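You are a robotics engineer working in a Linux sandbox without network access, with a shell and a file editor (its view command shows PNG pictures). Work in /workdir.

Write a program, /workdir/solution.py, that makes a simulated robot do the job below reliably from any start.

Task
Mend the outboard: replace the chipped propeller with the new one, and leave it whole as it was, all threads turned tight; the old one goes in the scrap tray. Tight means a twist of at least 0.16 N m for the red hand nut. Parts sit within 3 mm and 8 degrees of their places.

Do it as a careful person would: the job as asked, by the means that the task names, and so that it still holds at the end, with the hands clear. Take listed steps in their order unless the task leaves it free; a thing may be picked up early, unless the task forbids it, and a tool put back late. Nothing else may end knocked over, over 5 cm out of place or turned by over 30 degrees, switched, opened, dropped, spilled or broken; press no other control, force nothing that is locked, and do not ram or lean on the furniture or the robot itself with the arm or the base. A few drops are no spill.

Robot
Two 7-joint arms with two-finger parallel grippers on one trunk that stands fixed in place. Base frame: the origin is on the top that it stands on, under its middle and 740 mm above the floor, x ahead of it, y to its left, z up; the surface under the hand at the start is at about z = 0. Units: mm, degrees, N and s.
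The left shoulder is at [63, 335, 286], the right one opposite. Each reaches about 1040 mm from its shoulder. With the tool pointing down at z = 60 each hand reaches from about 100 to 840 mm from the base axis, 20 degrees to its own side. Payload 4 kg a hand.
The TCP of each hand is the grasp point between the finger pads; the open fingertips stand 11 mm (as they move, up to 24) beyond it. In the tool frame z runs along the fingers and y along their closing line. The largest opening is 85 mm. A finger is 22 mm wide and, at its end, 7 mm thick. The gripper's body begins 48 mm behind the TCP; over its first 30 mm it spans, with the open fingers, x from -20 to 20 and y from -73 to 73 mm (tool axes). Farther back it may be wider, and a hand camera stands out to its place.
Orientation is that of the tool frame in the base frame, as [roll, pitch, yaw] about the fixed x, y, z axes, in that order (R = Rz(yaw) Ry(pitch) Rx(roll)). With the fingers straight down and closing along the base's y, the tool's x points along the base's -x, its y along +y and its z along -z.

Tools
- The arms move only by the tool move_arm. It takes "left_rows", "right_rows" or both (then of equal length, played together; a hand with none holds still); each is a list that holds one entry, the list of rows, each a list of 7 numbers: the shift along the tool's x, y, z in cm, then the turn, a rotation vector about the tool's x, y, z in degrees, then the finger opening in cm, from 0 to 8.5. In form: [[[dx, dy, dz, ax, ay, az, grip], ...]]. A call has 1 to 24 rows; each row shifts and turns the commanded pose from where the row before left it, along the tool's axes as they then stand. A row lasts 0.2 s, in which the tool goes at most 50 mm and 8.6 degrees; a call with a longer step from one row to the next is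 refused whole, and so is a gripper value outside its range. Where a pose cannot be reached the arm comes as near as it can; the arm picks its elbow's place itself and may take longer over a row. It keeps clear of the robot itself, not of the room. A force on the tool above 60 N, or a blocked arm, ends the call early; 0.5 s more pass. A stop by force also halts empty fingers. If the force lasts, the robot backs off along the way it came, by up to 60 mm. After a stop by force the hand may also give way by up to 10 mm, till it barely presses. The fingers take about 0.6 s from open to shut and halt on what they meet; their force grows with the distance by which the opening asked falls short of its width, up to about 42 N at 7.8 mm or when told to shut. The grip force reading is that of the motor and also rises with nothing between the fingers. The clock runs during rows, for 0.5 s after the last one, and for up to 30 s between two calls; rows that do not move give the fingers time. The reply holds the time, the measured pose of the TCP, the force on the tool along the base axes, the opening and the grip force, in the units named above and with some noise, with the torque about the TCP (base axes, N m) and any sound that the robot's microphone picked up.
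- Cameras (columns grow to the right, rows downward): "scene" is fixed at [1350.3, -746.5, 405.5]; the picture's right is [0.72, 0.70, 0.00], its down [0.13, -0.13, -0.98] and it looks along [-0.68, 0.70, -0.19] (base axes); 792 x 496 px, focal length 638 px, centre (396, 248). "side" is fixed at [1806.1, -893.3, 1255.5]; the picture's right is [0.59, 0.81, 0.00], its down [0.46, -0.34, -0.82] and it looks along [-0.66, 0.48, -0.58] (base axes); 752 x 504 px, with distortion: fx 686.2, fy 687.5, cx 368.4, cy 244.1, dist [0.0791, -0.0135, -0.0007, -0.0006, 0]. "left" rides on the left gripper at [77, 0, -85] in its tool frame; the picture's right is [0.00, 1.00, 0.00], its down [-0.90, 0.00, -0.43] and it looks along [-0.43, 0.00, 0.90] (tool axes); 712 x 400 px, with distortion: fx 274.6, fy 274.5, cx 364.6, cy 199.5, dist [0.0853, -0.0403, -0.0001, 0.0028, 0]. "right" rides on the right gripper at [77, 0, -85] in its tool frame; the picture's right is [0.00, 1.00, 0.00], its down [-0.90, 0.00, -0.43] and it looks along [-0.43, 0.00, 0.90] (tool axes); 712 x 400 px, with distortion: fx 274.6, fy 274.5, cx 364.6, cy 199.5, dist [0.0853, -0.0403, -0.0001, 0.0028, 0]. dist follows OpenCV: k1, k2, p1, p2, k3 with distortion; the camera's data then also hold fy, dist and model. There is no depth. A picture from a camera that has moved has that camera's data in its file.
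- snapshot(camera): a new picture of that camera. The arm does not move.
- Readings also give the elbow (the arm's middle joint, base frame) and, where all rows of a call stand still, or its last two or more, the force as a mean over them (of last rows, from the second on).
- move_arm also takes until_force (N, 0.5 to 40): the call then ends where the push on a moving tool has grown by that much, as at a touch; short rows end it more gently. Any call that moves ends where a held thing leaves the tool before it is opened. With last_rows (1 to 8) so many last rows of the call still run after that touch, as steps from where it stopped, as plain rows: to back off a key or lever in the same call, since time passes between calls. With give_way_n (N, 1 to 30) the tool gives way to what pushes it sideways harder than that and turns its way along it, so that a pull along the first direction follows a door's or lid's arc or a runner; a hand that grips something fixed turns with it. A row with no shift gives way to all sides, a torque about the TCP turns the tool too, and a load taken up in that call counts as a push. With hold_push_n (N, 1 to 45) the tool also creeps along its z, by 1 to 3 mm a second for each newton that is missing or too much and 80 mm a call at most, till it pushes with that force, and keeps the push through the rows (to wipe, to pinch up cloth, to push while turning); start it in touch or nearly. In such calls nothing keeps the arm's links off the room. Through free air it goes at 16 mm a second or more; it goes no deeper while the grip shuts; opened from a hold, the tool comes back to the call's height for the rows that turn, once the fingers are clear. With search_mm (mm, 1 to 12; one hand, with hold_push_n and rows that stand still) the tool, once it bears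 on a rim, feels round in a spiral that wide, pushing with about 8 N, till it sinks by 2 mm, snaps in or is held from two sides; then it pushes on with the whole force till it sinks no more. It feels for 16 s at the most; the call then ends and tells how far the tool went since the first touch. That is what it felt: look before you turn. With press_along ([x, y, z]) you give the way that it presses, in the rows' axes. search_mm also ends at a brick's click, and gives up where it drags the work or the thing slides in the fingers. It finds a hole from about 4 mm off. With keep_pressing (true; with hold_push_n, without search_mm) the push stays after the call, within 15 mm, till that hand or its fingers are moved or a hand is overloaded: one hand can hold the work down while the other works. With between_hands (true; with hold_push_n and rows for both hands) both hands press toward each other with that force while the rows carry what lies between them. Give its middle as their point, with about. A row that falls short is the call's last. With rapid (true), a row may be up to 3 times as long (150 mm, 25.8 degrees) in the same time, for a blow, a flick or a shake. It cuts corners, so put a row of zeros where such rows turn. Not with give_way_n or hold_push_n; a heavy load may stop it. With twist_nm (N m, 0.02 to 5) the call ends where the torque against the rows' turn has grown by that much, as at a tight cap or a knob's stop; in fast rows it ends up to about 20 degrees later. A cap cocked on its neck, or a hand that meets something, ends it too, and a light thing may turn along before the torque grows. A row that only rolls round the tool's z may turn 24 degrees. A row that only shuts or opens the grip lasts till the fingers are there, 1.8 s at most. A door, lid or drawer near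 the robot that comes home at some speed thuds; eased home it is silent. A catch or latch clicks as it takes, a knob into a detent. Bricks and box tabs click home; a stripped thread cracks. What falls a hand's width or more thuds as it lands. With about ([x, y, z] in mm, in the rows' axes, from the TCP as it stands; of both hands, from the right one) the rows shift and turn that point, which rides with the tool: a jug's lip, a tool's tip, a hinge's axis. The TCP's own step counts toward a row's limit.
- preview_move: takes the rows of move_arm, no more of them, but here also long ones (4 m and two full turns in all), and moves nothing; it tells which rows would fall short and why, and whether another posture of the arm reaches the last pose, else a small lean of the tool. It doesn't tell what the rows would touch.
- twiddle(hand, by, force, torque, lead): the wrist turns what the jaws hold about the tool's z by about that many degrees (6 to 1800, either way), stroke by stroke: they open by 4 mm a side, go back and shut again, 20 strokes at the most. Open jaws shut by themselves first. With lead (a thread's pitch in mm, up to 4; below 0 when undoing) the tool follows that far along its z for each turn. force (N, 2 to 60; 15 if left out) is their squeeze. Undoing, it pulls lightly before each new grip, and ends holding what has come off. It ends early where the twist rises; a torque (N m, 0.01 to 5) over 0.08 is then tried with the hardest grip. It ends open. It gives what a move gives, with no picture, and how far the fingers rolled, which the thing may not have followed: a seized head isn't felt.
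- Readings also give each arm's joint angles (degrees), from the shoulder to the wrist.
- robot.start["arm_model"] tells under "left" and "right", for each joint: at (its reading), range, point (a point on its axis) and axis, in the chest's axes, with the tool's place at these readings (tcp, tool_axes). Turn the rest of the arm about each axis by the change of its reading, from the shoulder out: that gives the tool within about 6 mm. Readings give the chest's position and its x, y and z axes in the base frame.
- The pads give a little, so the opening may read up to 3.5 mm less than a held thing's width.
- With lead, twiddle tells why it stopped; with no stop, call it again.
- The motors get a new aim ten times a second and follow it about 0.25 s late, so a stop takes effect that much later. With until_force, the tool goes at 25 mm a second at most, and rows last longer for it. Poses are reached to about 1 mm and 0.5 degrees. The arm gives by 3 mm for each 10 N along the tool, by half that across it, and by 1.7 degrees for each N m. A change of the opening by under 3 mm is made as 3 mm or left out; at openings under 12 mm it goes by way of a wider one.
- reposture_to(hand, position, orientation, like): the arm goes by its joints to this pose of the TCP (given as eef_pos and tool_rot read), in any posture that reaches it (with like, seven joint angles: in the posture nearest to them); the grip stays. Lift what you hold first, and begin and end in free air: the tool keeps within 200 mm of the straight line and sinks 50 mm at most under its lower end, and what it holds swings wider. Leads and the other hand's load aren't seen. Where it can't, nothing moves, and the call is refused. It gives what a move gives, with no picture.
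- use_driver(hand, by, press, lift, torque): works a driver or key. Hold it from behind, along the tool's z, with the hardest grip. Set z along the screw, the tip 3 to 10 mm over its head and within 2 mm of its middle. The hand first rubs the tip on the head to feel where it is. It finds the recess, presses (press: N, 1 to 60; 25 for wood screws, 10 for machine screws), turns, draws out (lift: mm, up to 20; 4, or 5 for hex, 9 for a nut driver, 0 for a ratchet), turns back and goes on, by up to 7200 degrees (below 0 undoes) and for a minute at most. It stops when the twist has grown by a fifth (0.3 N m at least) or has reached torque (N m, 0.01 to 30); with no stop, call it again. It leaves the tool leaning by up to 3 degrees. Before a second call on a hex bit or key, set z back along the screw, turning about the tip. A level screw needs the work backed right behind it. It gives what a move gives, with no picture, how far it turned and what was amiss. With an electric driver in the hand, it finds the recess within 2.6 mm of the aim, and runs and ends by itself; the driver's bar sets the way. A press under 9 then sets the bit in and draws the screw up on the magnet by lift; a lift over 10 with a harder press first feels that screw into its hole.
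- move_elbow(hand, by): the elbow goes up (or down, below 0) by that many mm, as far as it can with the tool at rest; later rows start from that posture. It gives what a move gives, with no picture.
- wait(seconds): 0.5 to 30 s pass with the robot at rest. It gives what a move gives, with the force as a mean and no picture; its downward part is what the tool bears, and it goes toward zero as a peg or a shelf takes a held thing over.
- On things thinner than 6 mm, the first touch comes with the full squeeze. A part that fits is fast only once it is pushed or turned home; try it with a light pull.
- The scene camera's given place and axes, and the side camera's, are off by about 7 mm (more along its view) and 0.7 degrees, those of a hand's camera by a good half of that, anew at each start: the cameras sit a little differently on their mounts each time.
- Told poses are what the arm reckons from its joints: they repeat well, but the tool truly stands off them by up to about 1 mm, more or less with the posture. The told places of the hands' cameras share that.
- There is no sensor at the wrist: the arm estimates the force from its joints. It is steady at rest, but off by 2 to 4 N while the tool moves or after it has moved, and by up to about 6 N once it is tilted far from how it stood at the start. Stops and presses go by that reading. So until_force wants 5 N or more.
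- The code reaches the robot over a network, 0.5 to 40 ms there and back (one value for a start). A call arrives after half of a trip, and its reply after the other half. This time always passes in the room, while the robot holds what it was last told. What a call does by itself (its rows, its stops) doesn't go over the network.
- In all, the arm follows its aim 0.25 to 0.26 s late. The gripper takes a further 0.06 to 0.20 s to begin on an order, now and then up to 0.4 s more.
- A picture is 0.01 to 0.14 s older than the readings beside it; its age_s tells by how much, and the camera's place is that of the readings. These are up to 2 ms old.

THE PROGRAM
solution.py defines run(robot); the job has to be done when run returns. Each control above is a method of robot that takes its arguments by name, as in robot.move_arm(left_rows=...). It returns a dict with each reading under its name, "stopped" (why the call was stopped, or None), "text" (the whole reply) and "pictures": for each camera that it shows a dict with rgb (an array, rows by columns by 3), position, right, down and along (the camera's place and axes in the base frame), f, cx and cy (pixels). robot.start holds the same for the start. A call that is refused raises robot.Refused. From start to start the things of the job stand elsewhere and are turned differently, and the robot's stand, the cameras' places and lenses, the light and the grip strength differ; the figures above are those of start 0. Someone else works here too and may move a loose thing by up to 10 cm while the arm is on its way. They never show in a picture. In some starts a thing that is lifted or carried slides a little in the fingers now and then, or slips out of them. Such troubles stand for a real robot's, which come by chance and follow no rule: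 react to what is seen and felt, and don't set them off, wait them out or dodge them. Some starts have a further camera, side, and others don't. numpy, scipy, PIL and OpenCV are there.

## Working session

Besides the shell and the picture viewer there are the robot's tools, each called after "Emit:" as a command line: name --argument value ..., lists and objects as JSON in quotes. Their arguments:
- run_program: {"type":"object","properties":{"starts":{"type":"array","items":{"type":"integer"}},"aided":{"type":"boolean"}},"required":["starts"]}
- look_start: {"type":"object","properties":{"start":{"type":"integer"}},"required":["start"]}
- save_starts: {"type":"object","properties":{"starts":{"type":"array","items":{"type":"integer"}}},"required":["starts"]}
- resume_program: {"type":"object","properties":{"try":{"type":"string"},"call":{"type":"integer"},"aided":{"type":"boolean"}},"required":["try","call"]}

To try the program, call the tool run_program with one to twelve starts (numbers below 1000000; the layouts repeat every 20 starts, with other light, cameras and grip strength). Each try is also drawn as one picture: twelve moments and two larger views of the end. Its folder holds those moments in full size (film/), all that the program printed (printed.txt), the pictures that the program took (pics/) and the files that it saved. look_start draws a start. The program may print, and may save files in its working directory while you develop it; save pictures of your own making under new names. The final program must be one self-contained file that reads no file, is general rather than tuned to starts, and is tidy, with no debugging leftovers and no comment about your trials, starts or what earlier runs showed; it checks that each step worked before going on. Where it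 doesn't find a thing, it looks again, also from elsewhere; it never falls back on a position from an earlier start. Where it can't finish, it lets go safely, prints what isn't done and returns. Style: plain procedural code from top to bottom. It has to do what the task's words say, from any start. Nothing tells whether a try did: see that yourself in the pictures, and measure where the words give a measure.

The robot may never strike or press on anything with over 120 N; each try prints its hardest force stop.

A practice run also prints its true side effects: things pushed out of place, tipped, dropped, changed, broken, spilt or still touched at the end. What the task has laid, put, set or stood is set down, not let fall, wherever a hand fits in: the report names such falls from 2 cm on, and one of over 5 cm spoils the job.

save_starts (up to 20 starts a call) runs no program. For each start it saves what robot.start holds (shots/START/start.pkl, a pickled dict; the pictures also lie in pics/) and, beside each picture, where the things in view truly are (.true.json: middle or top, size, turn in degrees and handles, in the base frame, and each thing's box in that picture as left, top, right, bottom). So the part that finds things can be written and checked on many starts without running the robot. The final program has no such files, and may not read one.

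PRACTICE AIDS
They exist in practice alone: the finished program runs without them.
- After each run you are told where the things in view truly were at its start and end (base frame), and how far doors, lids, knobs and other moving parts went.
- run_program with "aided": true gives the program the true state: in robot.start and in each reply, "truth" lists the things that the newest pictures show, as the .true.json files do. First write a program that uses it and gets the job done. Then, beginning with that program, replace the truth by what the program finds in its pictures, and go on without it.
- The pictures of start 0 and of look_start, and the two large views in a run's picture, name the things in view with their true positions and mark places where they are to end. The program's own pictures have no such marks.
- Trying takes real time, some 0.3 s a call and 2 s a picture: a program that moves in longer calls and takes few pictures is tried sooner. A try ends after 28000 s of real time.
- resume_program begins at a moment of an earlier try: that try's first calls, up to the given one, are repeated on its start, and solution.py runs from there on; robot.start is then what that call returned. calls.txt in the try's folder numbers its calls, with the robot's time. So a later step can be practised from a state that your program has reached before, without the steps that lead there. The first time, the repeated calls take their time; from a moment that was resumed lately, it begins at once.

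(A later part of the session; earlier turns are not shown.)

```bash
cd /workdir; cat dev/src/z_dbg.py dev/src/x7.py dev/chk.py dev/rec.py dev/v1.py dev/tv.py dev/logs.py; ls runs; ls runs/027* | head -30
```

```text
import pickle,builtins,sys,traceback
OUT=open('log.txt','w'); LOG=[]; TRUTH={}; DEPTH=[0]
NAMES={'cap':'black cone cap','nut':'red hand nut','ring':'zinc anode ring','spacer':'brass spacer','old':'chipped propeller','new':'new propeller','tray':'scrap tray'}
def say(*a): builtins.print(*a,file=OUT,flush=True)
def print(*a): say('PRINT',*a); builtins.print(*a)
def brief(x):
    if isinstance(x,dict): return 'pic' if 'tone' in x else '{'+' '.join(f'{k}={brief(v)}' for k,v in x.items())+'}'
    if isinstance(x,np.ndarray): return str(x.astype(float).round(1).tolist()) if x.size<7 else 'arr'
    if isinstance(x,(list,tuple)): return '('+' '.join(brief(v) for v in x[:7])+')'
    if isinstance(x,(float,np.floating)): return '%.2f'%x
    return getattr(x,'__name__',str(x))
def state():
    r=S['last'];h=S['hand']
    return f"{h[0]} {r[h+'_eef_pos']} {[round(a) for a in attitude()]} F{r[h+'_contact_force']} Tz{r[h+'_wrist_torque'][2]} gap{r[h+'_finger_gap']} j{[round(x) for x in r[h+'_joint angles']]}".replace(', ',',')
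def note(r):
    for x in r.get('truth') or []: TRUTH[x['name']]=x
def tstr(n):
    t=TRUTH.get(NAMES.get(n))
    if not t or 'centre' not in t: return ''
    return f"T{t['handles'][0][:2]+t['centre'][2:] if n in PROPELLERS else t['centre']} y{t['yaw']} t{t['tilt']}".replace(', ',',')
def trace(fn,enter):
    f=globals()[fn]
    def g(*a,**k):
        n=next((x for x in a if isinstance(x,str) and x in NAMES),None) or S.get('held'); pad=' '*DEPTH[0]
        if enter: say(f"{S['last']['time_s']:6.1f} {pad}> {fn}{brief(a)}")
        DEPTH[0]+=1; r='EXC'
        try: r=f(*a,**k); return r
        except Exception as e: r='EXC '+type(e).__name__+' '+str(e); raise
        finally:
            DEPTH[0]-=1; say(f"{S['last']['time_s']:6.1f} {pad}< {fn}{brief(a)} = {brief(r)} | {state() if fn not in QUIET else ''} {tstr(n)}")
    g.__name__=fn; globals()[fn]=g
QUIET=('fit_pose','shows_brass','examine','still_there','solve_mount','find_stack','find_tray','find_stand_yaw','choose_grip','parking_spot','fit')
for fn in 'set_aside scrap mount recover find align turn_over'.split(): trace(fn,True)
for fn in ('travel approach shut_on lower release park reach_shaft pull_cap unscrew take_off thread_on tighten press_cap sits_on_shaft swing_to calibrate unwind'.split()+list(QUIET[:-1])): trace(fn,False)
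_fit=fit
def fit(pic,name,*a,**k):
    r=_fit(pic,name,*a,**k)
    if sys._getframe(1).f_code.co_name in('calibrate','still_there','sits_on_shaft','recover','note_sag'): say('        fit',name,brief(r),tstr(name))
    return r
class Spy:
    def __init__(s,r): s.r=r; s.start=r.start; s.Refused=r.Refused; s.n=0
    def __getattr__(s,name):
        def call(**k):
            r=getattr(s.r,name)(**k); note(r); s.n+=1
            if name=='snapshot':
                h=S['hand']; cam=k['camera']; pic=r['pictures'][cam]; f=sys._getframe(2)
                LOG.append(dict(tag=f.f_code.co_name+' '+str(f.f_locals.get('name','')),t=S['last']['time_s'],cam=cam,pic={k:v for k,v in pic.items() if k!='rgb'},png=cv2.imencode('.png',pic['rgb'])[1],truth=r.get('truth'),pos=S['last'][h+'_eef_pos'],rot=S['last'][h+'_tool_rot'],gap=S['last'][h+'_finger_gap'],mount=S['mount'][h],held=S['held']))
            else:
                e=[l for l in r['text'].split('\n') if not l.startswith(('stopped in row','left_','right_','chest','time','right joints','left joints'))]
                o={a:b for a,b in k.items() if 'rows' not in a and a!='like'}
                if e or r['stopped'] and 'changed by as much' not in r['stopped'] or name=='move_elbow' or 'hold_push_n' in k or (S.get('held') and VERBOSE):
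                    old=S['last']; S['last']=r; say(f"{r['time_s']:6.1f}      call{s.n} {name} {o} STOP:{(r['stopped'] or '')[:90]} {e} {state()} {tstr(S.get('held'))}"); S['last']=old
            return r
        return call
VERBOSE=False
_run=run
def run(robot):
    note(robot.start)
    try: _run(Spy(robot))
    except Exception: say(traceback.format_exc()); raise
    finally: pickle.dump(LOG,open('log.pkl','wb')); pickle.dump({k:v for k,v in S.items() if k not in('robot','last')},open('state.pkl','wb'))


import random
RNG=random.Random(); DROPS={}; P_DROP=0.4; SALT=1
_route=route; _play=play
def play(rows, **options):
    f=sys._getframe(1)
    if S['held'] and f.f_code.co_name=='travel' and len(rows)>4 and S['held'] in WHICH and DROPS.get(S['held'],0)<2 and RNG.random()<P_DROP:
        name=S['held']; p,axes=pose(); P=[]
        for r in rows:
            p=p+axes@np.array(r[:3])*10; axes=axes@Rotation.from_rotvec(r[3:6],degrees=True).as_matrix(); P.append(p)
        ok=[k for k in range(1,len(rows)) if P[k][2]>130]
        if ok:
            k=RNG.choice(ok); DROPS[name]=DROPS.get(name,0)+1
            if k>20: _play(rows[:k-10]); rows=rows[k-10:]; k=10
            _play(rows[:k]+[r[:6]+[8.5] for r in rows[k:k+2]])
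            S['last']=dict(S['last'],stopped='the held thing left the tool')
            say('%6.1f DROP'%S['last']['time_s'],name,state(),'dshaft %.0f'%np.linalg.norm(pose()[0][:2]-S['shaft']))
            return S['last']['stopped']
    return _play(rows, **options)
WHICH=tuple(TITLE)
_run0=_run
def _run(robot):
    RNG.seed(str(robot.start['left_eef_pos'])+str(int(robot.start['pictures']['left']['rgb'].sum()))+str(SALT))
    _run0(robot)
import sys,glob,re; sys.path.insert(0,'/workdir/dev')
from logs import *
N={'new':('new propeller',144),'spacer':('brass spacer',176),'ring':('zinc anode ring',187.5),'nut':('red hand nut',201),'cap':('black cone cap',225)}
for r in sorted(glob.glob(f'/workdir/runs/{sys.argv[1]}*_start*'),key=lambda r:(r.split('/')[-1][:3],int(r.split('start')[1]))):
    log=open(r+'/log.txt').read()
    ev=[l[:7].strip()+' '+' '.join(l[7:].split())[:60] for l in log.split('\n') if re.search(r'> recover|> find\(|EXC Stuck|PRINT (?!The outb)|Traceback|(mount|scrap|align)\(\w+\) = False|swing_to.*\d{3}\.\d\d',l)]
    ev=[e for k,e in enumerate(ev) if 'EXC Stuck' not in e]
    print(r.split('/')[-1],'OK' if 'is mended' in log else 'FAIL','search',log.count("'search_mm'"),'|',' ; '.join(ev))
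import sys,glob,re
for r in sorted(glob.glob(f'/workdir/runs/{sys.argv[1]}*_start*'),key=lambda r:(r.split('/')[-1][:3],int(r.split('start')[1]))):
    log=open(r+'/log.txt').read(); out=[]; on=False
    for l in log.split('\n'):
        m=re.search(r'DROP (\w+).*dshaft (\d+)',l)
        if m: out.append(f'\n   {l[:6]} drop {m[1]} d{m[2]}:'); continue
        if '> recover' in l and not (out and out[-1].endswith(':')): out.append(f'\n   {l[:6]} '+l.split('> ')[1]+':')
        m=re.search(r'< examine\((\w+) .*\) = (\w+) \|.*? t(\d+)$',l) or re.search(r'< examine\((\w+) .*\) = (\w+)()',l)
        if m: out.append(('' if m[2]=='True' else 'no')+f'[t{m[3]} m{last}]' if m[2]=='True' else f'no{last}')
        m=re.search(r'fit_pose.*match=([\d.]+)',l)
        if m: last=m[1][1:]
        m=re.search(r'choose_grip\((\w+) .*= \((\w)\w+ (\S+) (\S+) (\S+) (\S+)\)',l)
        if m and (float(m[4])!=0 or float(m[6])!=0): out.append(f'grip({m[1]} {m[2]} {float(m[4]):.0f}>{float(m[6]):.0f})')
        if '> turn_over' in l: out.append('TURN')
        if re.search(r'approach\(.*= False',l): out.append('approachFalse')
        m=re.search(r'< (mount|scrap|align)\((\w+)\) = False',l)
        if m: out.append(f'{m[1]}({m[2]})False')
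        if 'PRINT Stopped' in l or 'Traceback' in l or 'PRINT The hand' in l: out.append('\n   !! '+l[:100])
    print(r.split('/')[-1],'OK' if 'is mended' in log else 'FAIL',' '.join(out))
import sys; sys.path.insert(0,'dev')
from logs import *
L=load(sys.argv[1]); tags=sys.argv[2].split(',')
E=[e for e in L if any(e['tag'].startswith(t) or e['tag'].endswith(t) for t in tags)]
print([e['tag'] for e in E])
sheet([e['pic']['rgb'] for e in E],int(sys.argv[3]),'dev/m.png',[e['tag'] for e in E],float(sys.argv[4]))
import sys,glob,time; sys.path.insert(0,'/workdir/dev')
from logs import *
exec(''.join(open(f'dev/src/{n}.py').read() for n in('a_head','b_motion','c_vision','c2_fit','d_plan')))
np.set_printoptions(precision=1,suppress=True,linewidth=200)
NAMES={'cap':'black cone cap','nut':'red hand nut','ring':'zinc anode ring','spacer':'brass spacer','old':'chipped propeller','new':'new propeller'}
def dev(e,err=None):
    p=develop(e['pic'])
    if err is not None: p['position'],p['axes']=remount(p['position'],p['axes'],err)
    return p
def tc(T,n):
    t=T[NAMES[n]]; c=np.array(t['centre'],float)
    if n in('new','old'): c[:2]=t['handles'][0][:2]
    return c
import pickle,glob,cv2,numpy as np
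def load(run):
    L=pickle.load(open(f'/workdir/runs/{run}/log.pkl','rb'))
    for e in L:
        e['pic']['rgb']=cv2.imdecode(e['png'],1)
        e['T']={t['name']:t for t in e['truth'] or []}
    return L
def sheet(ims,cols,out,labels=None,scale=1):
    ims=[cv2.resize(np.ascontiguousarray(i),None,fx=scale,fy=scale,interpolation=cv2.INTER_AREA if scale<1 else cv2.INTER_CUBIC) for i in ims]
    h=max(i.shape[0] for i in ims);w=max(i.shape[1] for i in ims)
    W=np.zeros((h*((len(ims)+cols-1)//cols),w*cols,3),np.uint8)
    for k,i in enumerate(ims):
        if i.ndim==2: i=np.dstack([i]*3)
        i=i.astype(np.uint8).copy()
        if labels: cv2.putText(i,str(labels[k]),(3,12),cv2.FONT_HERSHEY_SIMPLEX,0.42,(255,255,0),1,cv2.LINE_AA)
        W[(k//cols)*h:(k//cols)*h+i.shape[0],(k%cols)*w:(k%cols)*w+i.shape[1]]=i
    cv2.imwrite(out,W[:,:,::-1])
002_start0
003_start0
004_start0
005_start0
006_start0
007_start0
008_start0
009_start0
010_start0
011_start0
012_start0
013_start0
014_start0
014_start1
014_start2
014_start3
014_start4
014_start5
014_start6
014_start7
014_start8
014_start9
015_start10
015_start11
015_start12
015_start13
015_start15
015_start19
016_start2
016_start4
017_start10
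017_start11
017_start12
017_start15
017_start2
017_start4
018_start2
019_start2
019_start4
020_start2
021_start2
022_start0
022_start20
022_start21
022_start23
022_start25
022_start26
022_start27
022_start28
022_start29
022_start33
023_start22
023_start24
023_start30
023_start31
023_start32
023_start33
023_start34
023_start35
023_start36
023_start37
023_start38
023_start39
024_start40
024_start41
024_start42
024_start43
024_start44
024_start45
024_start46
024_start47
024_start49
024_start50
024_start53
024_start54
025_start2
026_start24
026_start37
026_start38
026_start39
027_start60
027_start61
027_start62
027_start64
027_start67
027_start69
027_start70
027_start73
runs/027_start60:
calls.txt
film
film.png
log.pkl
log.txt
pics
printed.txt
solution.py
state.pkl

runs/027_start61:
calls.txt
film
film.png
log.pkl
log.txt
pics
printed.txt
solution.py
state.pkl

runs/027_start62:
calls.txt
film
film.png
log.pkl
log.txt
pics
printed.txt
```

```bash
cd /workdir; python dev/rec.py 027; echo; grep -n "DROP" runs/027_start61/log.txt; awk '/DROP/{c++} c>=1' runs/027_start61/log.txt | cut -c1-260 | head -70
```

```text
027_start60 FAIL [t0 m.44] 
    231.9 drop nut d78: [t180 m.32] grip(nut r -25>56) [t90 m.30] 
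    335.2 recover(nut): [t180 m.33] grip(nut r -45>45) 
    377.4 recover(nut): [t180 m.32] grip(nut r -45>45) [t90 m.39] grip(nut r 35>-45) 
    486.8 drop nut d229: [t90 m.36] grip(nut r -25>56) [t171 m.33] grip(nut r -45>45) [t90 m.39] grip(nut r 35>-45) [t0 m.51] 
    755.3 drop old d49: 
    799.9 drop new d233: [t0 m.53] TURN 
    916.4 drop new d178: [t0 m.43] 
   1012.4 drop spacer d228: [t0 m.58] 
   1067.5 drop spacer d15: no.21 no.18 [t90 m.29] 
   !! PRINT Stopped: no hand gets at the spacer
027_start61 FAIL [t0 m.50] 
     99.2 drop cap d192: [t108 m.40] [t108 m.40] [t108 m.41] [t108 m.41] [t108 m.40] [t108 m.39] [t108 m.41] [t108 m.40] [t108 m.40] [t108 m.42] [t108 m.41] [t90 m.39] 
    633.9 recover(cap): [t108 m.43] 
    689.0 drop cap d192: [t108 m.42] [t90 m.36] [t90 m.37] [t90 m.37] [t90 m.38] [t90 m.36] [t90 m.37] [t90 m.37] [t90 m.37] [t90 m.35] [t90 m.36] [t90 m.37] [t90 m.37] 
   !! PRINT Stopped: the cone cap could not be taken
027_start62 OK [t0 m.47] 
    239.5 drop nut d236: [t0 m.52] 
    286.4 drop nut d240: [t0 m.46] grip(nut r 35>35) [t0 m.51] 
    423.8 drop spacer d148: [t0 m.54] grip(spacer r -25>-25) [t0 m.58] 
    606.0 drop spacer d204: [t0 m.54] 
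    685.3 drop ring d82: [t180 m.52]
027_start64 FAIL [t0 m.49] 
    101.1 drop cap d199: [t111 m.49] grip(cap l -45>56) [t0 m.49] 
    204.5 drop cap d228: [t108 m.55] 
   !! PRINT Stopped: no hand gets at the cone cap
027_start67 FAIL [t0 m.52] 
    256.1 recover(ring): 
    294.4 drop spacer d217: [t0 m.61] 
    371.1 drop old d82: [t174 m.38] grip(old r 35>35) 
    464.4 drop new d57: [t0 m.50] TURN 
   !! PRINT Stopped: it found no way there; nothing moved
027_start69 OK [t0 m.46] 
    247.7 drop ring d270: [t180 m.54] 
    309.0 drop ring d271: [t180 m.54] approachFalse [t0 m.52]
027_start70 OK [t0 m.47] 
    242.2 drop nut d157: [t90 m.39] grip(nut l 35>35) [t90 m.46] grip(nut l -25>56) [t171 m.35] grip(nut l -45>45) [t90 m.44] grip(nut l 35>-45) [t0 m.49] 
    520.3 drop nut d308: [t0 m.49] 
    704.0 drop spacer d362: no.22 [t0 m.59] 
    780.6 drop spacer d347: [t0 m.59]
027_start73 FAIL [t0 m.47] 
    213.3 recover(nut): no.00 no.00 no.11 no.08 no.01 
   !! PRINT Stopped: the hand nut was not found

37:  99.2 DROP cap l [350.7,340.5,180.3] [2,0] F[-2.0,-1.4,2.5] Tz0.12 gap84.7 j[-24,10,-26,124,6,48,-7] dshaft 192
320: 689.0 DROP cap l [351.0,339.7,134.9] [2,0] F[0.1,0.7,-1.3] Tz0.0 gap85.2 j[-6,14,-4,129,2,37,-2] dshaft 192
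  99.2 DROP cap l [350.7,340.5,180.3] [2,0] F[-2.0,-1.4,2.5] Tz0.12 gap84.7 j[-24,10,-26,124,6,48,-7] dshaft 192
  99.2   < travel([350.4, 340.0, 135.2] 1.97 0) = EXC Lost  | l [350.7,340.5,180.3] [2,0] F[-2.0,-1.4,2.5] Tz0.12 gap84.7 j[-24,10,-26,124,6,48,-7] T[421.0,313.0,17.0] y-88.0 t81
  99.2  < park(cap) = EXC Lost  | l [350.7,340.5,180.3] [2,0] F[-2.0,-1.4,2.5] Tz0.12 gap84.7 j[-24,10,-26,124,6,48,-7] T[421.0,313.0,17.0] y-88.0 t81
  99.2 < set_aside(cap) = EXC Lost  | l [350.7,340.5,180.3] [2,0] F[-2.0,-1.4,2.5] Tz0.12 gap84.7 j[-24,10,-26,124,6,48,-7] T[421.0,313.0,17.0] y-88.0 t81
  99.2 > recover(cap)
 101.4  > find(cap [350.7, 340.5, 180.3])
 105.0   < travel([350.7, 340.5, 260.0] -87.93) = None | l [350.7,340.8,260.1] [-88,0] F[-0.6,-1.0,-0.7] Tz-0.14 gap84.7 j[-29,2,-27,114,1,64,89] 
 108.7   < travel([350.7, 340.5, 260.0] 2.07) = None | l [350.8,340.5,259.4] [2,0] F[-1.1,-1.3,0.6] Tz0.14 gap84.7 j[-24,2,-23,114,1,64,-1] 
 112.5   < travel([350.7, 340.5, 260.0] 92.07) = None | l [350.7,340.6,259.9] [92,0] F[0.0,-0.6,-0.7] Tz0.04 gap84.7 j[-21,2,-19,114,0,64,-90] 
 122.0    < travel([426.2, 322.9, 92.6] 88.89) = None | l [425.6,322.3,91.9] [89,0] F[-0.7,-1.9,-0.3] Tz0.18 gap84.7 j[-14,29,-20,118,16,36,-106] 
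 125.7    < travel([426.2, 322.9, 92.6] -1.11) = None | l [426.4,323.8,93.4] [-1,0] F[-1.1,0.3,-0.1] Tz0.1 gap84.7 j[-31,35,-45,118,38,42,-37] 
 127.4      call58 move_elbow {'hand': 'left', 'by': 200} STOP: ['left hand out of reach, approached as far as the arm can: row 1'] l [426.5,323.7,93.6] [-1,0] F[-2.0,0.7,-0.3] Tz-0.01 gap84.7 j[-14,28,-20,118,16,36,-16] 
 131.2    < travel([426.2, 382.9, 92.6] -91.11) = None | l [426.2,382.8,91.7] [-91,0] F[-0.8,-1.4,-0.2] Tz0.26 gap84.7 j[-40,35,-44,117,37,42,63] 
 131.2    < fit_pose((pic pic pic) cap [426.2, 322.9, 12.6]) = {at=[426.6, 320.6, 8.5] up=[-0.9, 0.3, -0.3] match=0.40} |  T[427.0,322.0,13.0] y125.0 t108
 131.2   < examine(cap [426.2, 322.9, 12.6]) = True |  T[427.0,322.0,13.0] y125.0 t108
 131.2  < find(cap [350.7, 340.5, 180.3]) = None | l [426.2,382.8,91.7] [-91,0] F[-0.8,-1.4,-0.2] Tz0.26 gap84.7 j[-40,35,-44,117,37,42,63] T[427.0,322.0,13.0] y125.0 t108
 131.2 < recover(cap) = None | l [426.2,382.8,91.7] [-91,0] F[-0.8,-1.4,-0.2] Tz0.26 gap84.7 j[-40,35,-44,117,37,42,63] T[427.0,322.0,13.0] y125.0 t108
 131.2 > set_aside(cap)
 131.2  < choose_grip(cap 0.00 ()) = (left -106.41 0.00 51.80 0.00) |  T[427.0,322.0,13.0] y125.0 t108
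 139.8      call61 move_elbow {'hand': 'left', 'by': 200} STOP: ['left hand out of reach, approached as far as the arm can: row 1'] l [425.9,383.1,92.4] [-91,0] F[0.7,-1.3,-1.0] Tz-0.13 gap84.7 j[-20,28,-15,118,12,36,87] 
 143.1   < travel([426.6, 320.6, 76.4] -106.41 0.00) = None | l [426.5,320.6,76.3] [-107,0] F[-0.4,-1.4,-0.3] Tz0.1 gap52.1 j[-12,30,-19,120,18,32,87] 
        fit cap ([427.7, 323.7, 8.5] 0.37) T[427.0,322.0,13.0] y125.0 t108
 143.1   < still_there(cap 14) = True |  T[427.0,322.0,13.0] y125.0 t108
        fit cap ([426.5, 325.6, 8.5] 0.28) T[427.0,322.0,13.0] y125.0 t108
 147.4   < still_there(cap 7) = True |  T[427.0,322.0,13.0] y125.0 t108
 149.6  < approach(cap -106.41 0.00 51.80) = True | l [426.5,325.2,21.1] [-107,0] F[-0.3,-1.8,0.8] Tz0.01 gap52.1 j[-10,38,-14,121,22,24,85] T[427.0,322.0,13.0] y125.0 t108
 150.7  < shut_on(cap) = None | l [428.3,325.0,23.3] [-106,0] F[0.0,-1.2,2.9] Tz-0.14 gap34.1 j[-10,38,-14,121,22,23,84] T[426.0,322.0,13.0] y126.0 t108
 152.7   < parking_spot(cap 0.00) = ([350.0, 340.0] 1.97) |  T[424.0,322.0,74.0] y126.0 t108
 157.7   < travel([350.4, 340.0, 135.3] 1.97 0.00) = None | l [351.1,340.6,134.7] [2,0] F[-1.0,-1.5,0.3] Tz0.12 gap34.1 j[0,14,2,129,-1,37,1] T[355.0,339.0,124.0] y-126.0 t108
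 162.9   < lower(25.31) = -2.11 | l [350.1,339.4,23.2] [2,0] F[-0.9,0.4,2.3] Tz0.14 gap34.1 j[-2,33,1,136,-3,12,4] T[354.0,338.0,13.0] y-126.0 t108
 165.1   < release(cap {at=[350.0, 340.0, 12.7] up=[0.0, -1.0, -0.3] yaw=106.97}) = None | l [350.0,339.4,78.3] [2,0] F[-2.1,0.1,-1.2] Tz-0.01 gap52.3 j[0,22,3,133,-2,24,2] T[354.0,338.0,13.0] y-127.0 t108
 165.1  < park(cap 0.00) = None | l [350.0,339.4,78.3] [2,0] F[-2.1,0.1,-1.2] Tz-0.01 gap52.3 j[0,22,3,133,-2,24,2] T[354.0,338.0,13.0] y-127.0 t108
 169.4   < swing_to([479.8, 343.6, 420.0] 1.86) = None | l [480.5,343.8,419.5] [2,0] F[-4.2,-0.9,-2.1] Tz0.22 gap52.3 j[-1,15,1,68,0,97,0] 
 169.4  < unwind() = None | l [480.5,343.8,419.5] [2,0] F[-4.2,-0.9,-2.1] Tz0.22 gap52.3 j[-1,15,1,68,0,97,0] 
 173.2   < travel([350.0, 400.0, 92.7] -88.03) = None | l [350.4,398.7,92.6] [-88,0] F[0.0,-1.0,1.0] Tz0.06 gap85.2 j[-22,21,-10,131,6,28,95] 
 177.1   < travel([350.0, 340.0, 92.7] 1.97) = None | l [350.3,340.1,92.6] [2,0] F[0.0,0.0,0.0] Tz-0.11 gap85.2 j[10,20,16,133,-11,28,11] 
 180.7   < travel([350.0, 340.0, 92.7] 91.97) = None | l [350.4,339.8,93.1] [92,0] F[-1.7,-0.2,0.1] Tz0.16 gap85.2 j[30,23,41,133,-30,32,-57] 
 180.7   < fit_pose((pic pic pic) cap [350.0, 340.0, 12.7]) = {at=[353.9, 336.8, 9.9] up=[0.0, -1.0, -0.3] match=0.40} |  T[354.0,338.0,13.0] y-127.0 t108
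 180.7  < examine(cap [350.0, 340.0, 12.7] [0.0, -1.0, -0.3]) = True |  T[354.0,338.0,13.0] y-127.0 t108
 180.7  < choose_grip(cap 0.00 ()) = (left 2.63 0.00 51.80 0.00) |  T[354.0,338.0,13.0] y-127.0 t108
 188.5      call88 move_elbow {'hand': 'left', 'by': 200} STOP: ['left hand out of reach, approached as far as the arm can: row 1'] l [350.6,339.7,93.1] [92,0] F[-2.1,-0.5,-0.1] Tz0.08 gap85.2 j[24,22,34,133,-24,30,-63] 
 192.4   < travel([353.9, 336.8, 77.8] 2.63 0.00) = None | l [353.6,336.8,77.2] [3,0] F[-0.8,-0.8,0.7] Tz0.17 gap52.3 j[4,23,6,133,-5,24,4] 
        fit cap ([352.8, 337.4, 9.9] 0.40) T[354.0,338.0,13.0] y-127.0 t108
 192.4   < still_there(cap 14) = True |  T[354.0,338.0,13.0] y-127.0 t108
        fit cap ([351.1, 335.7, 9.9] 0.31) T[354.0,338.0,13.0] y-127.0 t108
 195.2   < still_there(cap 7) = True |  T[354.0,338.0,13.0] y-127.0 t108
 196.0  < approach(cap 2.63 0.00 51.80) = True | l [350.9,335.7,23.0] [2,0] F[-0.2,-1.3,0.6] Tz0.11 gap52.3 j[0,32,2,136,-8,11,7] T[354.0,338.0,13.0] y-127.0 t108
 197.7  < shut_on(cap) = None | l [351.3,335.6,23.5] [2,1] F[0.5,-1.6,-0.1] Tz0.02 gap33.6 j[1,32,3,136,-8,11,7] T[353.0,334.0,13.0] y-132.0 t107
 199.5   < parking_spot(cap 0.00) = ([350.0, 340.0] 1.97) |  T[353.0,334.0,75.0] y-131.0 t108
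 200.8   < travel([349.9, 340.0, 135.8] 1.97 0.00) = None | l [349.5,340.8,136.0] [2,0] F[1.4,-1.2,-2.5] Tz-0.08 gap33.6 j[4,13,8,129,-3,37,3] T[352.0,340.0,125.0] y-131.0 t108
 206.0   < lower(25.82) = -2.32 | l [349.9,339.4,23.5] [2,0] F[-1.6,-0.3,4.7] Tz0.36 gap33.6 j[1,32,3,136,-8,12,8] T[352.0,338.0,13.0] y-131.0 t108
 208.1   < release(cap {at=[350.0, 340.0, 12.7] up=[0.0, -1.0, -0.3] yaw=-13.03}) = None | l [350.0,339.5,77.3] [2,0] F[-0.5,-0.5,-2.8] Tz-0.05 gap52.1 j[3,22,7,134,-6,24,6] T[352.0,338.0,13.0] y-131.0 t108
 208.1  < park(cap 0.00) = None | l [350.0,339.5,77.3] [2,0] F[-0.5,-0.5,-2.8] Tz-0.05 gap52.1 j[3,22,7,134,-6,24,6] T[352.0,338.0,13.0] y-131.0 t108
 212.3   < swing_to([479.8, 343.8, 420.0] 1.88) = None | l [480.1,343.7,420.0] [2,0] F[-1.9,-2.1,-0.2] Tz-0.16 gap52.1 j[0,15,2,68,0,97,1] 
 212.3  < unwind() = None | l [480.1,343.7,420.0] [2,0] F[-1.9,-2.1,-0.2] Tz-0.16 gap52.1 j[0,15,2,68,0,97,1] 
 216.2   < travel([350.0, 400.0, 92.7] -88.03) = None | l [350.4,397.5,91.8] [-88,0] F[-0.3,-1.5,-0.6] Tz0.1 gap85.2 j[-21,21,-9,131,6,28,96] 
 219.8   < travel([350.0, 340.0, 92.7] 1.97) = None | l [350.5,340.3,92.5] [2,0] F[-0.7,0.7,-1.3] Tz0.13 gap85.2 j[10,20,16,133,-12,28,14] 
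 223.7   < travel([350.0, 340.0, 92.7] 91.97) = None | l [350.9,340.7,92.7] [92,0] F[-0.2,-1.3,-0.4] Tz-0.05 gap85.2 j[30,23,41,133,-29,32,-58] 
 223.7   < fit_pose((pic pic pic) cap [350.0, 340.0, 12.7]) = {at=[352.3, 337.0, 9.3] up=[-0.0, -0.9, -0.4] match=0.41} |  T[352.0,338.0,13.0] y-131.0 t108
 223.7  < examine(cap [350.0, 340.0, 12.7] [0.0, -1.0, -0.3]) = True |  T[352.0,338.0,13.0] y-131.0 t108
 223.7  < choose_grip(cap 0.00 ()) = (left -0.27 0.00 51.80 0.00) |  T[352.0,338.0,13.0] y-131.0 t108
 231.2      call112 move_elbow {'hand': 'left', 'by': 200} STOP: ['left hand out of reach, approached as far as the arm can: row 1'] l [351.0,340.7,92.7] [92,0] F[0.4,-1.3,-1.0] Tz0.01 gap85.2 j[24,22,34,133,-24,30,-64] 
 235.4   < travel([352.3, 337.0, 77.3] -0.27 0.00) = None | l [352.1,336.7,77.6] [0,0] F[-0.8,0.7,0.2] Tz-0.02 gap52.1 j[3,23,5,133,-4,24,6] 
        fit cap ([351.1, 337.4, 9.3] 0.39) T[352.0,338.0,13.0] y-131.0 t108
 235.4   < still_there(cap 14) = True |  T[352.0,338.0,13.0] y-131.0 t108
        fit cap ([349.1, 335.9, 9.3] 0.33) T[352.0,338.0,13.0] y-131.0 t108
 238.2   < still_there(cap 7) = True |  T[352.0,338.0,13.0] y-131.0 t108
 239.0  < approach(cap -0.27 0.00 51.80) = True | l [349.3,336.1,23.0] [0,0] F[-0.1,-0.8,-0.6] Tz0.05 gap52.1 j[0,32,2,136,-6,11,8] T[352.0,338.0,13.0] y-131.0 t108
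 240.6  < shut_on(cap) = None | l [349.7,336.3,23.3] [0,0] F[0.1,-1.1,2.1] Tz-0.01 gap33.6 j[0,32,2,136,-6,11,8] T[352.0,335.0,13.0] y-136.0 t106
 242.5   < parking_spot(cap 0.00) = ([350.0, 340.0] 1.97) |  T[351.0,335.0,76.0] y-136.0 t106
```

```bash
cd /workdir; grep -n "" runs/027_start73/log.txt | sed -n '45,75p' | cut -c1-250; echo; awk '/DROP/{c++} c>=1' runs/027_start60/log.txt | grep -v "travel(\|move_elbow\|swing_to\|unwind" | cut -c1-250 | sed -n '1,60p'
```

```text
45: 210.1   < parking_spot(nut 0) = ([520.0, 430.0] 12.26) |  T[329.0,250.0,235.0] y-90.0 t2
46: 211.0      call106 move_elbow {'hand': 'left', 'by': 200} STOP: ['left hand out of reach, approached as far as the arm can: row 1'] l [329.0,249.7,262.3] [75,0] F[1.0,-0.6,-0.4] Tz-0.02 gap32.7 j[-25,1,-41,115,1,65,-92] T[329.0,249.0,235.0] y-90.
47: 213.3      call107 move_arm {} STOP:stopped in row 10 (left hand): the held thing left the tool; the commanded pose is now the ['heard: thud, thud'] l [448.4,329.2,243.4] [40,0] F[-0.6,0.8,0.8] Tz0.12 gap0.0 j[-30,19,-39,101,13,65,-53] T[356.0,63
48: 213.3   < travel([520.3, 430.1, 135.5] 12.26 0) = EXC Lost  | l [448.4,329.2,243.4] [40,0] F[-0.6,0.8,0.8] Tz0.12 gap0.0 j[-30,19,-39,101,13,65,-53] T[356.0,631.0,54.0] y-105.0 t117
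49: 213.3  < park(nut) = EXC Lost  | l [448.4,329.2,243.4] [40,0] F[-0.6,0.8,0.8] Tz0.12 gap0.0 j[-30,19,-39,101,13,65,-53] T[356.0,631.0,54.0] y-105.0 t117
50: 213.3 < set_aside(nut) = EXC Lost  | l [448.4,329.2,243.4] [40,0] F[-0.6,0.8,0.8] Tz0.12 gap0.0 j[-30,19,-39,101,13,65,-53] T[356.0,631.0,54.0] y-105.0 t117
51: 213.3 > recover(nut)
52: 214.6      call108 move_arm {} STOP: ['heard: thud, thud'] l [448.4,329.3,243.1] [39,0] F[0.1,0.6,1.2] Tz0.1 gap58.1 j[-29,19,-39,101,13,65,-53] 
53: 215.7  > find(nut [448.4, 329.2, 243.4])
54: 217.5      call110 move_elbow {'hand': 'left', 'by': 200} STOP: ['left hand out of reach, approached as far as the arm can: row 1'] l [448.6,329.1,298.1] [39,0] F[-1.3,-1.0,2.8] Tz0.02 gap58.1 j[-11,13,-13,94,3,74,-42] 
55: 220.2   < travel([448.4, 329.2, 260.0] 89.88) = None | l [448.6,329.5,260.5] [90,0] F[0.8,-0.4,0.0] Tz0.09 gap84.8 j[-4,14,-5,99,1,67,-91] 
56: 224.0   < travel([448.4, 329.2, 260.0] -0.12) = None | l [448.5,328.9,260.4] [0,0] F[-0.7,-0.6,0.5] Tz0.0 gap84.8 j[-14,15,-18,99,5,67,-5] 
57: 227.8   < travel([388.4, 389.2, 260.0] -90.12) = None | l [388.3,389.5,260.5] [-90,0] F[0.1,-0.1,0.2] Tz-0.06 gap84.8 j[-35,8,-28,108,4,65,96] 
58: 230.2   < travel([389.4, 259.6, 260.0] -91.81) = None | l [389.0,260.0,260.8] [-92,0] F[-0.6,2.7,0.4] Tz0.04 gap84.8 j[-22,10,-38,107,6,65,73] 
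59: 231.1      call119 move_elbow {'hand': 'left', 'by': 200} STOP: ['left hand out of reach, approached as far as the arm can: row 1'] l [389.0,259.9,260.8] [-92,0] F[-0.6,2.7,0.5] Tz0.02 gap84.8 j[-22,10,-38,107,6,65,73] 
60: 234.6   < travel([389.4, 319.6, 260.0] -1.81) = None | l [389.8,319.4,260.3] [-2,0] F[1.0,0.6,0.8] Tz0.1 gap84.8 j[-18,7,-22,109,3,65,-3] 
61: 238.4   < travel([389.4, 319.6, 260.0] 88.19) = None | l [389.7,319.5,259.6] [88,0] F[-0.3,-1.1,-0.9] Tz-0.03 gap84.8 j[-10,6,-13,109,2,64,-92] 
62: 240.7   < travel([389.4, 179.6, 260.0] 65.46) = None | l [389.8,178.8,260.0] [65,0] F[-0.6,2.5,0.0] Tz0.07 gap84.8 j[3,12,-26,103,6,66,-96] 
63: 244.3   < travel([389.4, 179.6, 260.0] -24.54) = None | l [389.3,180.4,260.5] [-24,0] F[0.1,0.4,0.1] Tz-0.04 gap84.8 j[-9,14,-41,103,10,66,-11] 
64: 246.4      call128 move_elbow {'hand': 'left', 'by': 200} STOP: ['left hand out of reach, approached as far as the arm can: row 1'] l [389.1,180.4,260.5] [-24,0] F[0.5,0.5,1.6] Tz0.0 gap84.8 j[22,10,-3,104,1,65,-1] 
65: 250.1   < travel([389.4, 179.6, 260.0] -114.54) = None | l [389.5,179.2,260.5] [-115,0] F[-0.3,1.3,1.7] Tz0.17 gap84.8 j[12,11,-16,103,4,66,86] 
66: 255.9    < travel([653.6, 166.5, 248.0] -113.44) = None | l [653.1,166.6,246.2] [-114,0] F[-1.9,0.7,2.7] Tz0.04 gap85.3 j[10,47,-12,48,9,86,94] 
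67: 260.5    < travel([713.6, 226.5, 168.0] -23.44) = None | l [713.4,227.2,166.3] [-23,0] F[0.1,1.4,0.1] Tz0.11 gap84.8 j[11,57,6,41,-5,83,16] 
68: 264.9    < travel([653.6, 166.5, 248.0] 66.56) = None | l [652.9,165.8,248.8] [67,0] F[0.9,0.1,-0.5] Tz0.09 gap84.8 j[23,46,21,49,-15,87,-74] 
69: 264.9    < fit_pose((pic pic pic) nut [713.6, 46.5, 8.0]) = {at=[713.6, 46.5, 8.0] up=[0.3, 0.0, 0.9] match=0.00} |  T[-815.0,5427.0,-723.0] y73.0 t90
70: 264.9    < shows_brass((pic pic pic) {at=[713.6, 46.5, 8.0] up=[0.3, 0.0, 0.9] match=0.00 yaw=0.00 fresh=True}) = True |  
71: 264.9   < examine(nut [713.6, 46.5, 8.0]) = False |  T[-815.0,5427.0,-723.0] y73.0 t90
72: 276.7    < travel([502.3, 44.3, 208.0] 60.94) = None | l [502.9,44.3,207.4] [61,0] F[-0.7,1.3,3.1] Tz0.17 gap84.8 j[44,35,20,78,-12,69,-84] 
73: 279.5    < travel([562.3, 104.3, 248.0] 15.94) = None | l [562.0,104.5,249.1] [16,0] F[1.3,0.5,0.9] Tz0.02 gap84.8 j[30,35,10,68,-6,77,-36] 
74: 285.8    < travel([502.3, -15.7, 208.0] -119.06) = None | l [502.0,-16.6,207.2] [-119,0] F[-1.5,1.5,0.7] Tz0.03 gap84.8 j[28,40,-20,69,13,73,72] 
75: 285.8    < fit_pose((pic pic pic) nut [682.3, -15.7, 8.0]) = {at=[682.3, -15.7, 8.0] up=[0.3, 0.0, 0.9] match=0.00} |  T[-815.0,5427.0,-723.0] y73.0 t90

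 231.9 DROP nut r [474.5,48.1,266.7] [119,0] F[1.8,-0.4,-2.9] Tz0.14 gap85.2 j[38,37,-10,62,6,82,72] dshaft 78
 231.9  < park(nut) = EXC Lost  | r [474.5,48.1,266.7] [119,0] F[1.8,-0.4,-2.9] Tz0.14 gap85.2 j[38,37,-10,62,6,82,72] T[395.0,235.0,8.0] y170.0 t180
 231.9 < set_aside(nut) = EXC Lost  | r [474.5,48.1,266.7] [119,0] F[1.8,-0.4,-2.9] Tz0.14 gap85.2 j[38,37,-10,62,6,82,72] T[395.0,235.0,8.0] y170.0 t180
 231.9 > recover(nut)
 234.1  > find(nut [474.5, 48.1, 266.7])
 255.5    < fit_pose((pic pic pic) nut [394.2, 233.9, 8.0]) = {at=[395.4, 235.3, 8.0] up=[0.0, 0.0, 1.0] match=0.32} |  T[395.0,235.0,8.0] y170.0 t180
 255.5    < shows_brass((pic pic pic) {at=[395.4, 235.3, 8.0] up=[0.0, 0.0, 1.0] match=0.32 yaw=0.00 fresh=True}) = False |  
 255.5   < examine(nut [394.2, 233.9, 8.0]) = True |  T[395.0,235.0,8.0] y170.0 t180
 255.5  < find(nut [474.5, 48.1, 266.7]) = None | r [393.6,174.4,88.4] [150,0] F[0.9,0.5,-1.4] Tz0.11 gap85.2 j[46,54,-22,66,20,64,81] T[395.0,235.0,8.0] y170.0 t180
 255.5 < recover(nut) = None | r [393.6,174.4,88.4] [150,0] F[0.9,0.5,-1.4] Tz0.11 gap85.2 j[46,54,-22,66,20,64,81] T[395.0,235.0,8.0] y170.0 t180
 255.5 > set_aside(nut)
 255.5  < choose_grip(nut 0.00 ()) = (right -75.00 -25 57.40 56.00) |  T[395.0,235.0,8.0] y170.0 t180
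        fit nut ([394.8, 235.2, 8.0] 0.45) T[395.0,235.0,8.0] y170.0 t180
 274.2   < still_there(nut 14) = True |  T[395.0,235.0,8.0] y170.0 t180
 278.4  < approach(nut -75.00 -25 57.40) = True | r [396.4,229.7,27.1] [-75,-25] F[2.4,0.6,-0.1] Tz0.14 gap57.3 j[52,55,4,79,-40,38,-94] T[395.0,235.0,8.0] y170.0 t180
 279.6  < shut_on(nut) = None | r [396.6,229.8,27.6] [-75,-25] F[2.5,0.6,-0.1] Tz0.12 gap33.6 j[52,55,4,79,-40,38,-94] T[395.0,235.0,8.0] y170.0 t180
 282.1   < parking_spot(nut 56.00) = ([350.0, 140.0] -1.68) |  T[400.0,213.0,65.0] y170.0 t180
 292.4   < lower(25.77) = 0.83 | r [332.0,140.1,26.6] [-2,56] F[0.1,1.3,-0.4] Tz0.03 gap33.6 j[102,62,21,99,63,43,-148] T[350.0,139.0,18.0] y-96.0 t99
 294.6   < release(nut {at=[350.0, 140.0, 17.1] up=[1.0, -0.0, -0.2] yaw=73.32}) = None | r [332.4,139.2,81.7] [-2,56] F[1.3,-0.9,-1.9] Tz0.24 gap57.6 j[101,55,21,101,61,46,-142] T[348.0,151.0,16.0] y-91.0 t90
 294.6  < park(nut 56.00) = None | r [332.4,139.2,81.7] [-2,56] F[1.3,-0.9,-1.9] Tz0.24 gap57.6 j[101,55,21,101,61,46,-142] T[348.0,151.0,16.0] y-91.0 t90
 314.4   < fit_pose((pic pic pic) nut [350.0, 140.0, 17.1]) = {at=[348.6, 152.0, 16.2] up=[1.0, 0.0, 0.0] match=0.30} |  T[348.0,151.0,16.0] y-91.0 t90
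 314.4  < examine(nut [350.0, 140.0, 17.1] [1.0, -0.0, -0.2]) = True |  T[348.0,151.0,16.0] y-91.0 t90
 314.4  < choose_grip(nut 0.00 ()) = (right 90.00 0.00 57.40 0.00) |  T[348.0,151.0,16.0] y-91.0 t90
        fit nut ([349.4, 151.7, 16.2] 0.48) T[348.0,151.0,16.0] y-91.0 t90
 327.4   < still_there(nut 14) = True |  T[348.0,151.0,16.0] y-91.0 t90
        fit nut ([349.2, 152.0, 16.2] 0.52) T[348.0,151.0,16.0] y-91.0 t90
 330.4   < still_there(nut 7) = True |  T[348.0,151.0,16.0] y-91.0 t90
 330.4  < approach(nut 90.00 0.00 57.40) = True | r [349.3,152.1,25.5] [90,0] F[1.7,0.5,-1.7] Tz0.1 gap57.3 j[58,52,-2,80,2,48,30] T[348.0,151.0,16.0] y-91.0 t90
 331.8  < shut_on(nut) = None | r [349.3,152.1,25.7] [90,0] F[1.7,0.5,-1.7] Tz0.1 gap15.9 j[58,52,-2,80,2,48,30] T[349.0,152.0,16.0] y-90.0 t90
 333.6   < parking_spot(nut 0.00) = ([330.0, 50.0] 84.61) |  T[349.0,151.0,80.0] y-90.0 t89
 335.2      call149 move_arm {} STOP:stopped in row 7 (right hand): the held thing left the tool; the commanded pose is now the ['heard: thud'] r [329.3,50.2,135.4] [85,0] F[0.9,2.0,-0.2] Tz-0.01 gap0.0 j[53,32,-2,97,1,51,29] T[376.0,75.0,9.0] y-106.
 335.2  < park(nut 0.00) = EXC Lost  | r [329.3,50.2,135.4] [85,0] F[0.9,2.0,-0.2] Tz-0.01 gap0.0 j[53,32,-2,97,1,51,29] T[376.0,75.0,9.0] y-106.0 t179
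 335.2 < set_aside(nut) = EXC Lost  | r [329.3,50.2,135.4] [85,0] F[0.9,2.0,-0.2] Tz-0.01 gap0.0 j[53,32,-2,97,1,51,29] T[376.0,75.0,9.0] y-106.0 t179
 335.2 > recover(nut)
 337.6  > find(nut [329.3, 50.2, 135.4])
 359.2    < fit_pose((pic pic pic) nut [376.9, 77.5, 8.0]) = {at=[376.3, 76.1, 7.6] up=[0.1, -0.2, 1.0] match=0.33} |  T[376.0,75.0,8.0] y-100.0 t180
 359.2    < shows_brass((pic pic pic) {at=[376.3, 76.1, 7.6] up=[0.1, -0.2, 1.0] match=0.33 yaw=0.00 fresh=True}) = False |  
 359.2   < examine(nut [376.9, 77.5, 8.0]) = True |  T[376.0,75.0,8.0] y-100.0 t180
 359.2  < find(nut [329.3, 50.2, 135.4]) = None | r [377.1,77.6,88.7] [142,0] F[-0.1,0.2,-0.2] Tz0.05 gap85.2 j[35,45,-30,88,26,54,69] T[376.0,75.0,8.0] y-100.0 t180
 359.2 < recover(nut) = None | r [377.1,77.6,88.7] [142,0] F[-0.1,0.2,-0.2] Tz0.05 gap85.2 j[35,45,-30,88,26,54,69] T[376.0,75.0,8.0] y-100.0 t180
 359.2 > set_aside(nut)
 359.2  < choose_grip(nut 0.00 ()) = (right 150.00 -45 57.40 45.00) |  T[376.0,75.0,8.0] y-100.0 t180
 374.1  < approach(nut 150.00 -45 57.40) = True | r [367.0,81.0,22.8] [150,-45] F[1.0,1.3,-1.0] Tz0.0 gap57.3 j[74,59,-6,88,55,65,34] T[376.0,75.0,8.0] y-100.0 t180
 375.7  < shut_on(nut) = None | r [366.5,81.3,24.4] [150,-45] F[-1.3,1.0,3.4] Tz-0.02 gap33.3 j[74,59,-6,87,54,65,34] T[377.0,75.0,8.0] y-101.0 t179
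 377.4      call168 move_arm {} STOP:stopped in row 3 (right hand): the held thing left the tool; the commanded pose is now the [] r [332.5,100.6,70.4] [150,-45] F[0.1,-0.5,-1.5] Tz0.18 gap0.0 j[76,55,-8,85,51,72,37] T[366.0,81.0,8.0] y-86.0 t180
 377.4 < set_aside(nut) = EXC Lost  | r [332.5,100.6,70.4] [150,-45] F[0.1,-0.5,-1.5] Tz0.18 gap0.0 j[76,55,-8,85,51,72,37] T[366.0,81.0,8.0] y-86.0 t180
 377.4 > recover(nut)
 379.8  > find(nut [332.5, 100.6, 70.4])
 400.8    < fit_pose((pic pic pic) nut [365.6, 79.9, 8.0]) = {at=[365.9, 82.7, 7.8] up=[0.1, -0.2, 1.0] match=0.32} |  T[366.0,81.0,8.0] y-86.0 t180
 400.8    < shows_brass((pic pic pic) {at=[365.9, 82.7, 7.8] up=[0.1, -0.2, 1.0] match=0.32 yaw=0.00 fresh=True}) = False |  
 400.8   < examine(nut [365.6, 79.9, 8.0]) = True |  T[366.0,81.0,8.0] y-86.0 t180
 400.8  < find(nut [332.5, 100.6, 70.4]) = None | r [365.2,79.6,88.1] [143,0] F[0.2,0.1,-0.5] Tz0.1 gap85.2 j[32,46,-36,90,32,54,64] T[366.0,81.0,8.0] y-86.0 t180
 400.8 < recover(nut) = None | r [365.2,79.6,88.1] [143,0] F[0.2,0.1,-0.5] Tz0.1 gap85.2 j[32,46,-36,90,32,54,64] T[366.0,81.0,8.0] y-86.0 t180
 400.8 > set_aside(nut)
 400.8  < choose_grip(nut 0.00 ()) = (right -60.00 -45 57.40 45.00) |  T[366.0,81.0,8.0] y-86.0 t180
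 422.5  < approach(nut -60.00 -45 57.40) = True | r [370.9,74.0,24.0] [-60,-45] F[0.4,1.0,-1.0] Tz-0.05 gap57.3 j[38,55,17,102,-76,62,-26] T[366.0,81.0,8.0] y-86.0 t180
 424.1  < shut_on(nut) = None | r [370.9,74.0,24.5] [-60,-45] F[0.1,0.0,0.9] Tz-0.07 gap33.9 j[38,55,17,102,-75,63,-26] T[367.0,81.0,8.0] y-86.0 t180
 425.9   < parking_spot(nut 45.00) = ([330.0, 50.0] -35.39) |  T[387.0,47.0,54.0] y-87.0 t180
 436.5   < lower(27.12) = -1.12 | r [316.2,58.9,26.0] [-35,45] F[1.6,0.6,-0.2] Tz0.13 gap33.6 j[102,62,35,92,13,52,-123] T[330.0,49.0,17.0] y-125.0 t90
 438.7   < release(nut {at=[330.0, 50.0, 17.1] up=[0.8, -0.6, -0.2] yaw=39.61}) = None | r [316.6,59.3,80.6] [-35,45] F[1.9,1.2,-1.6] Tz-0.22 gap57.3 j[102,56,36,92,14,57,-120] T[330.0,50.0,17.0] y-125.0 t90
```

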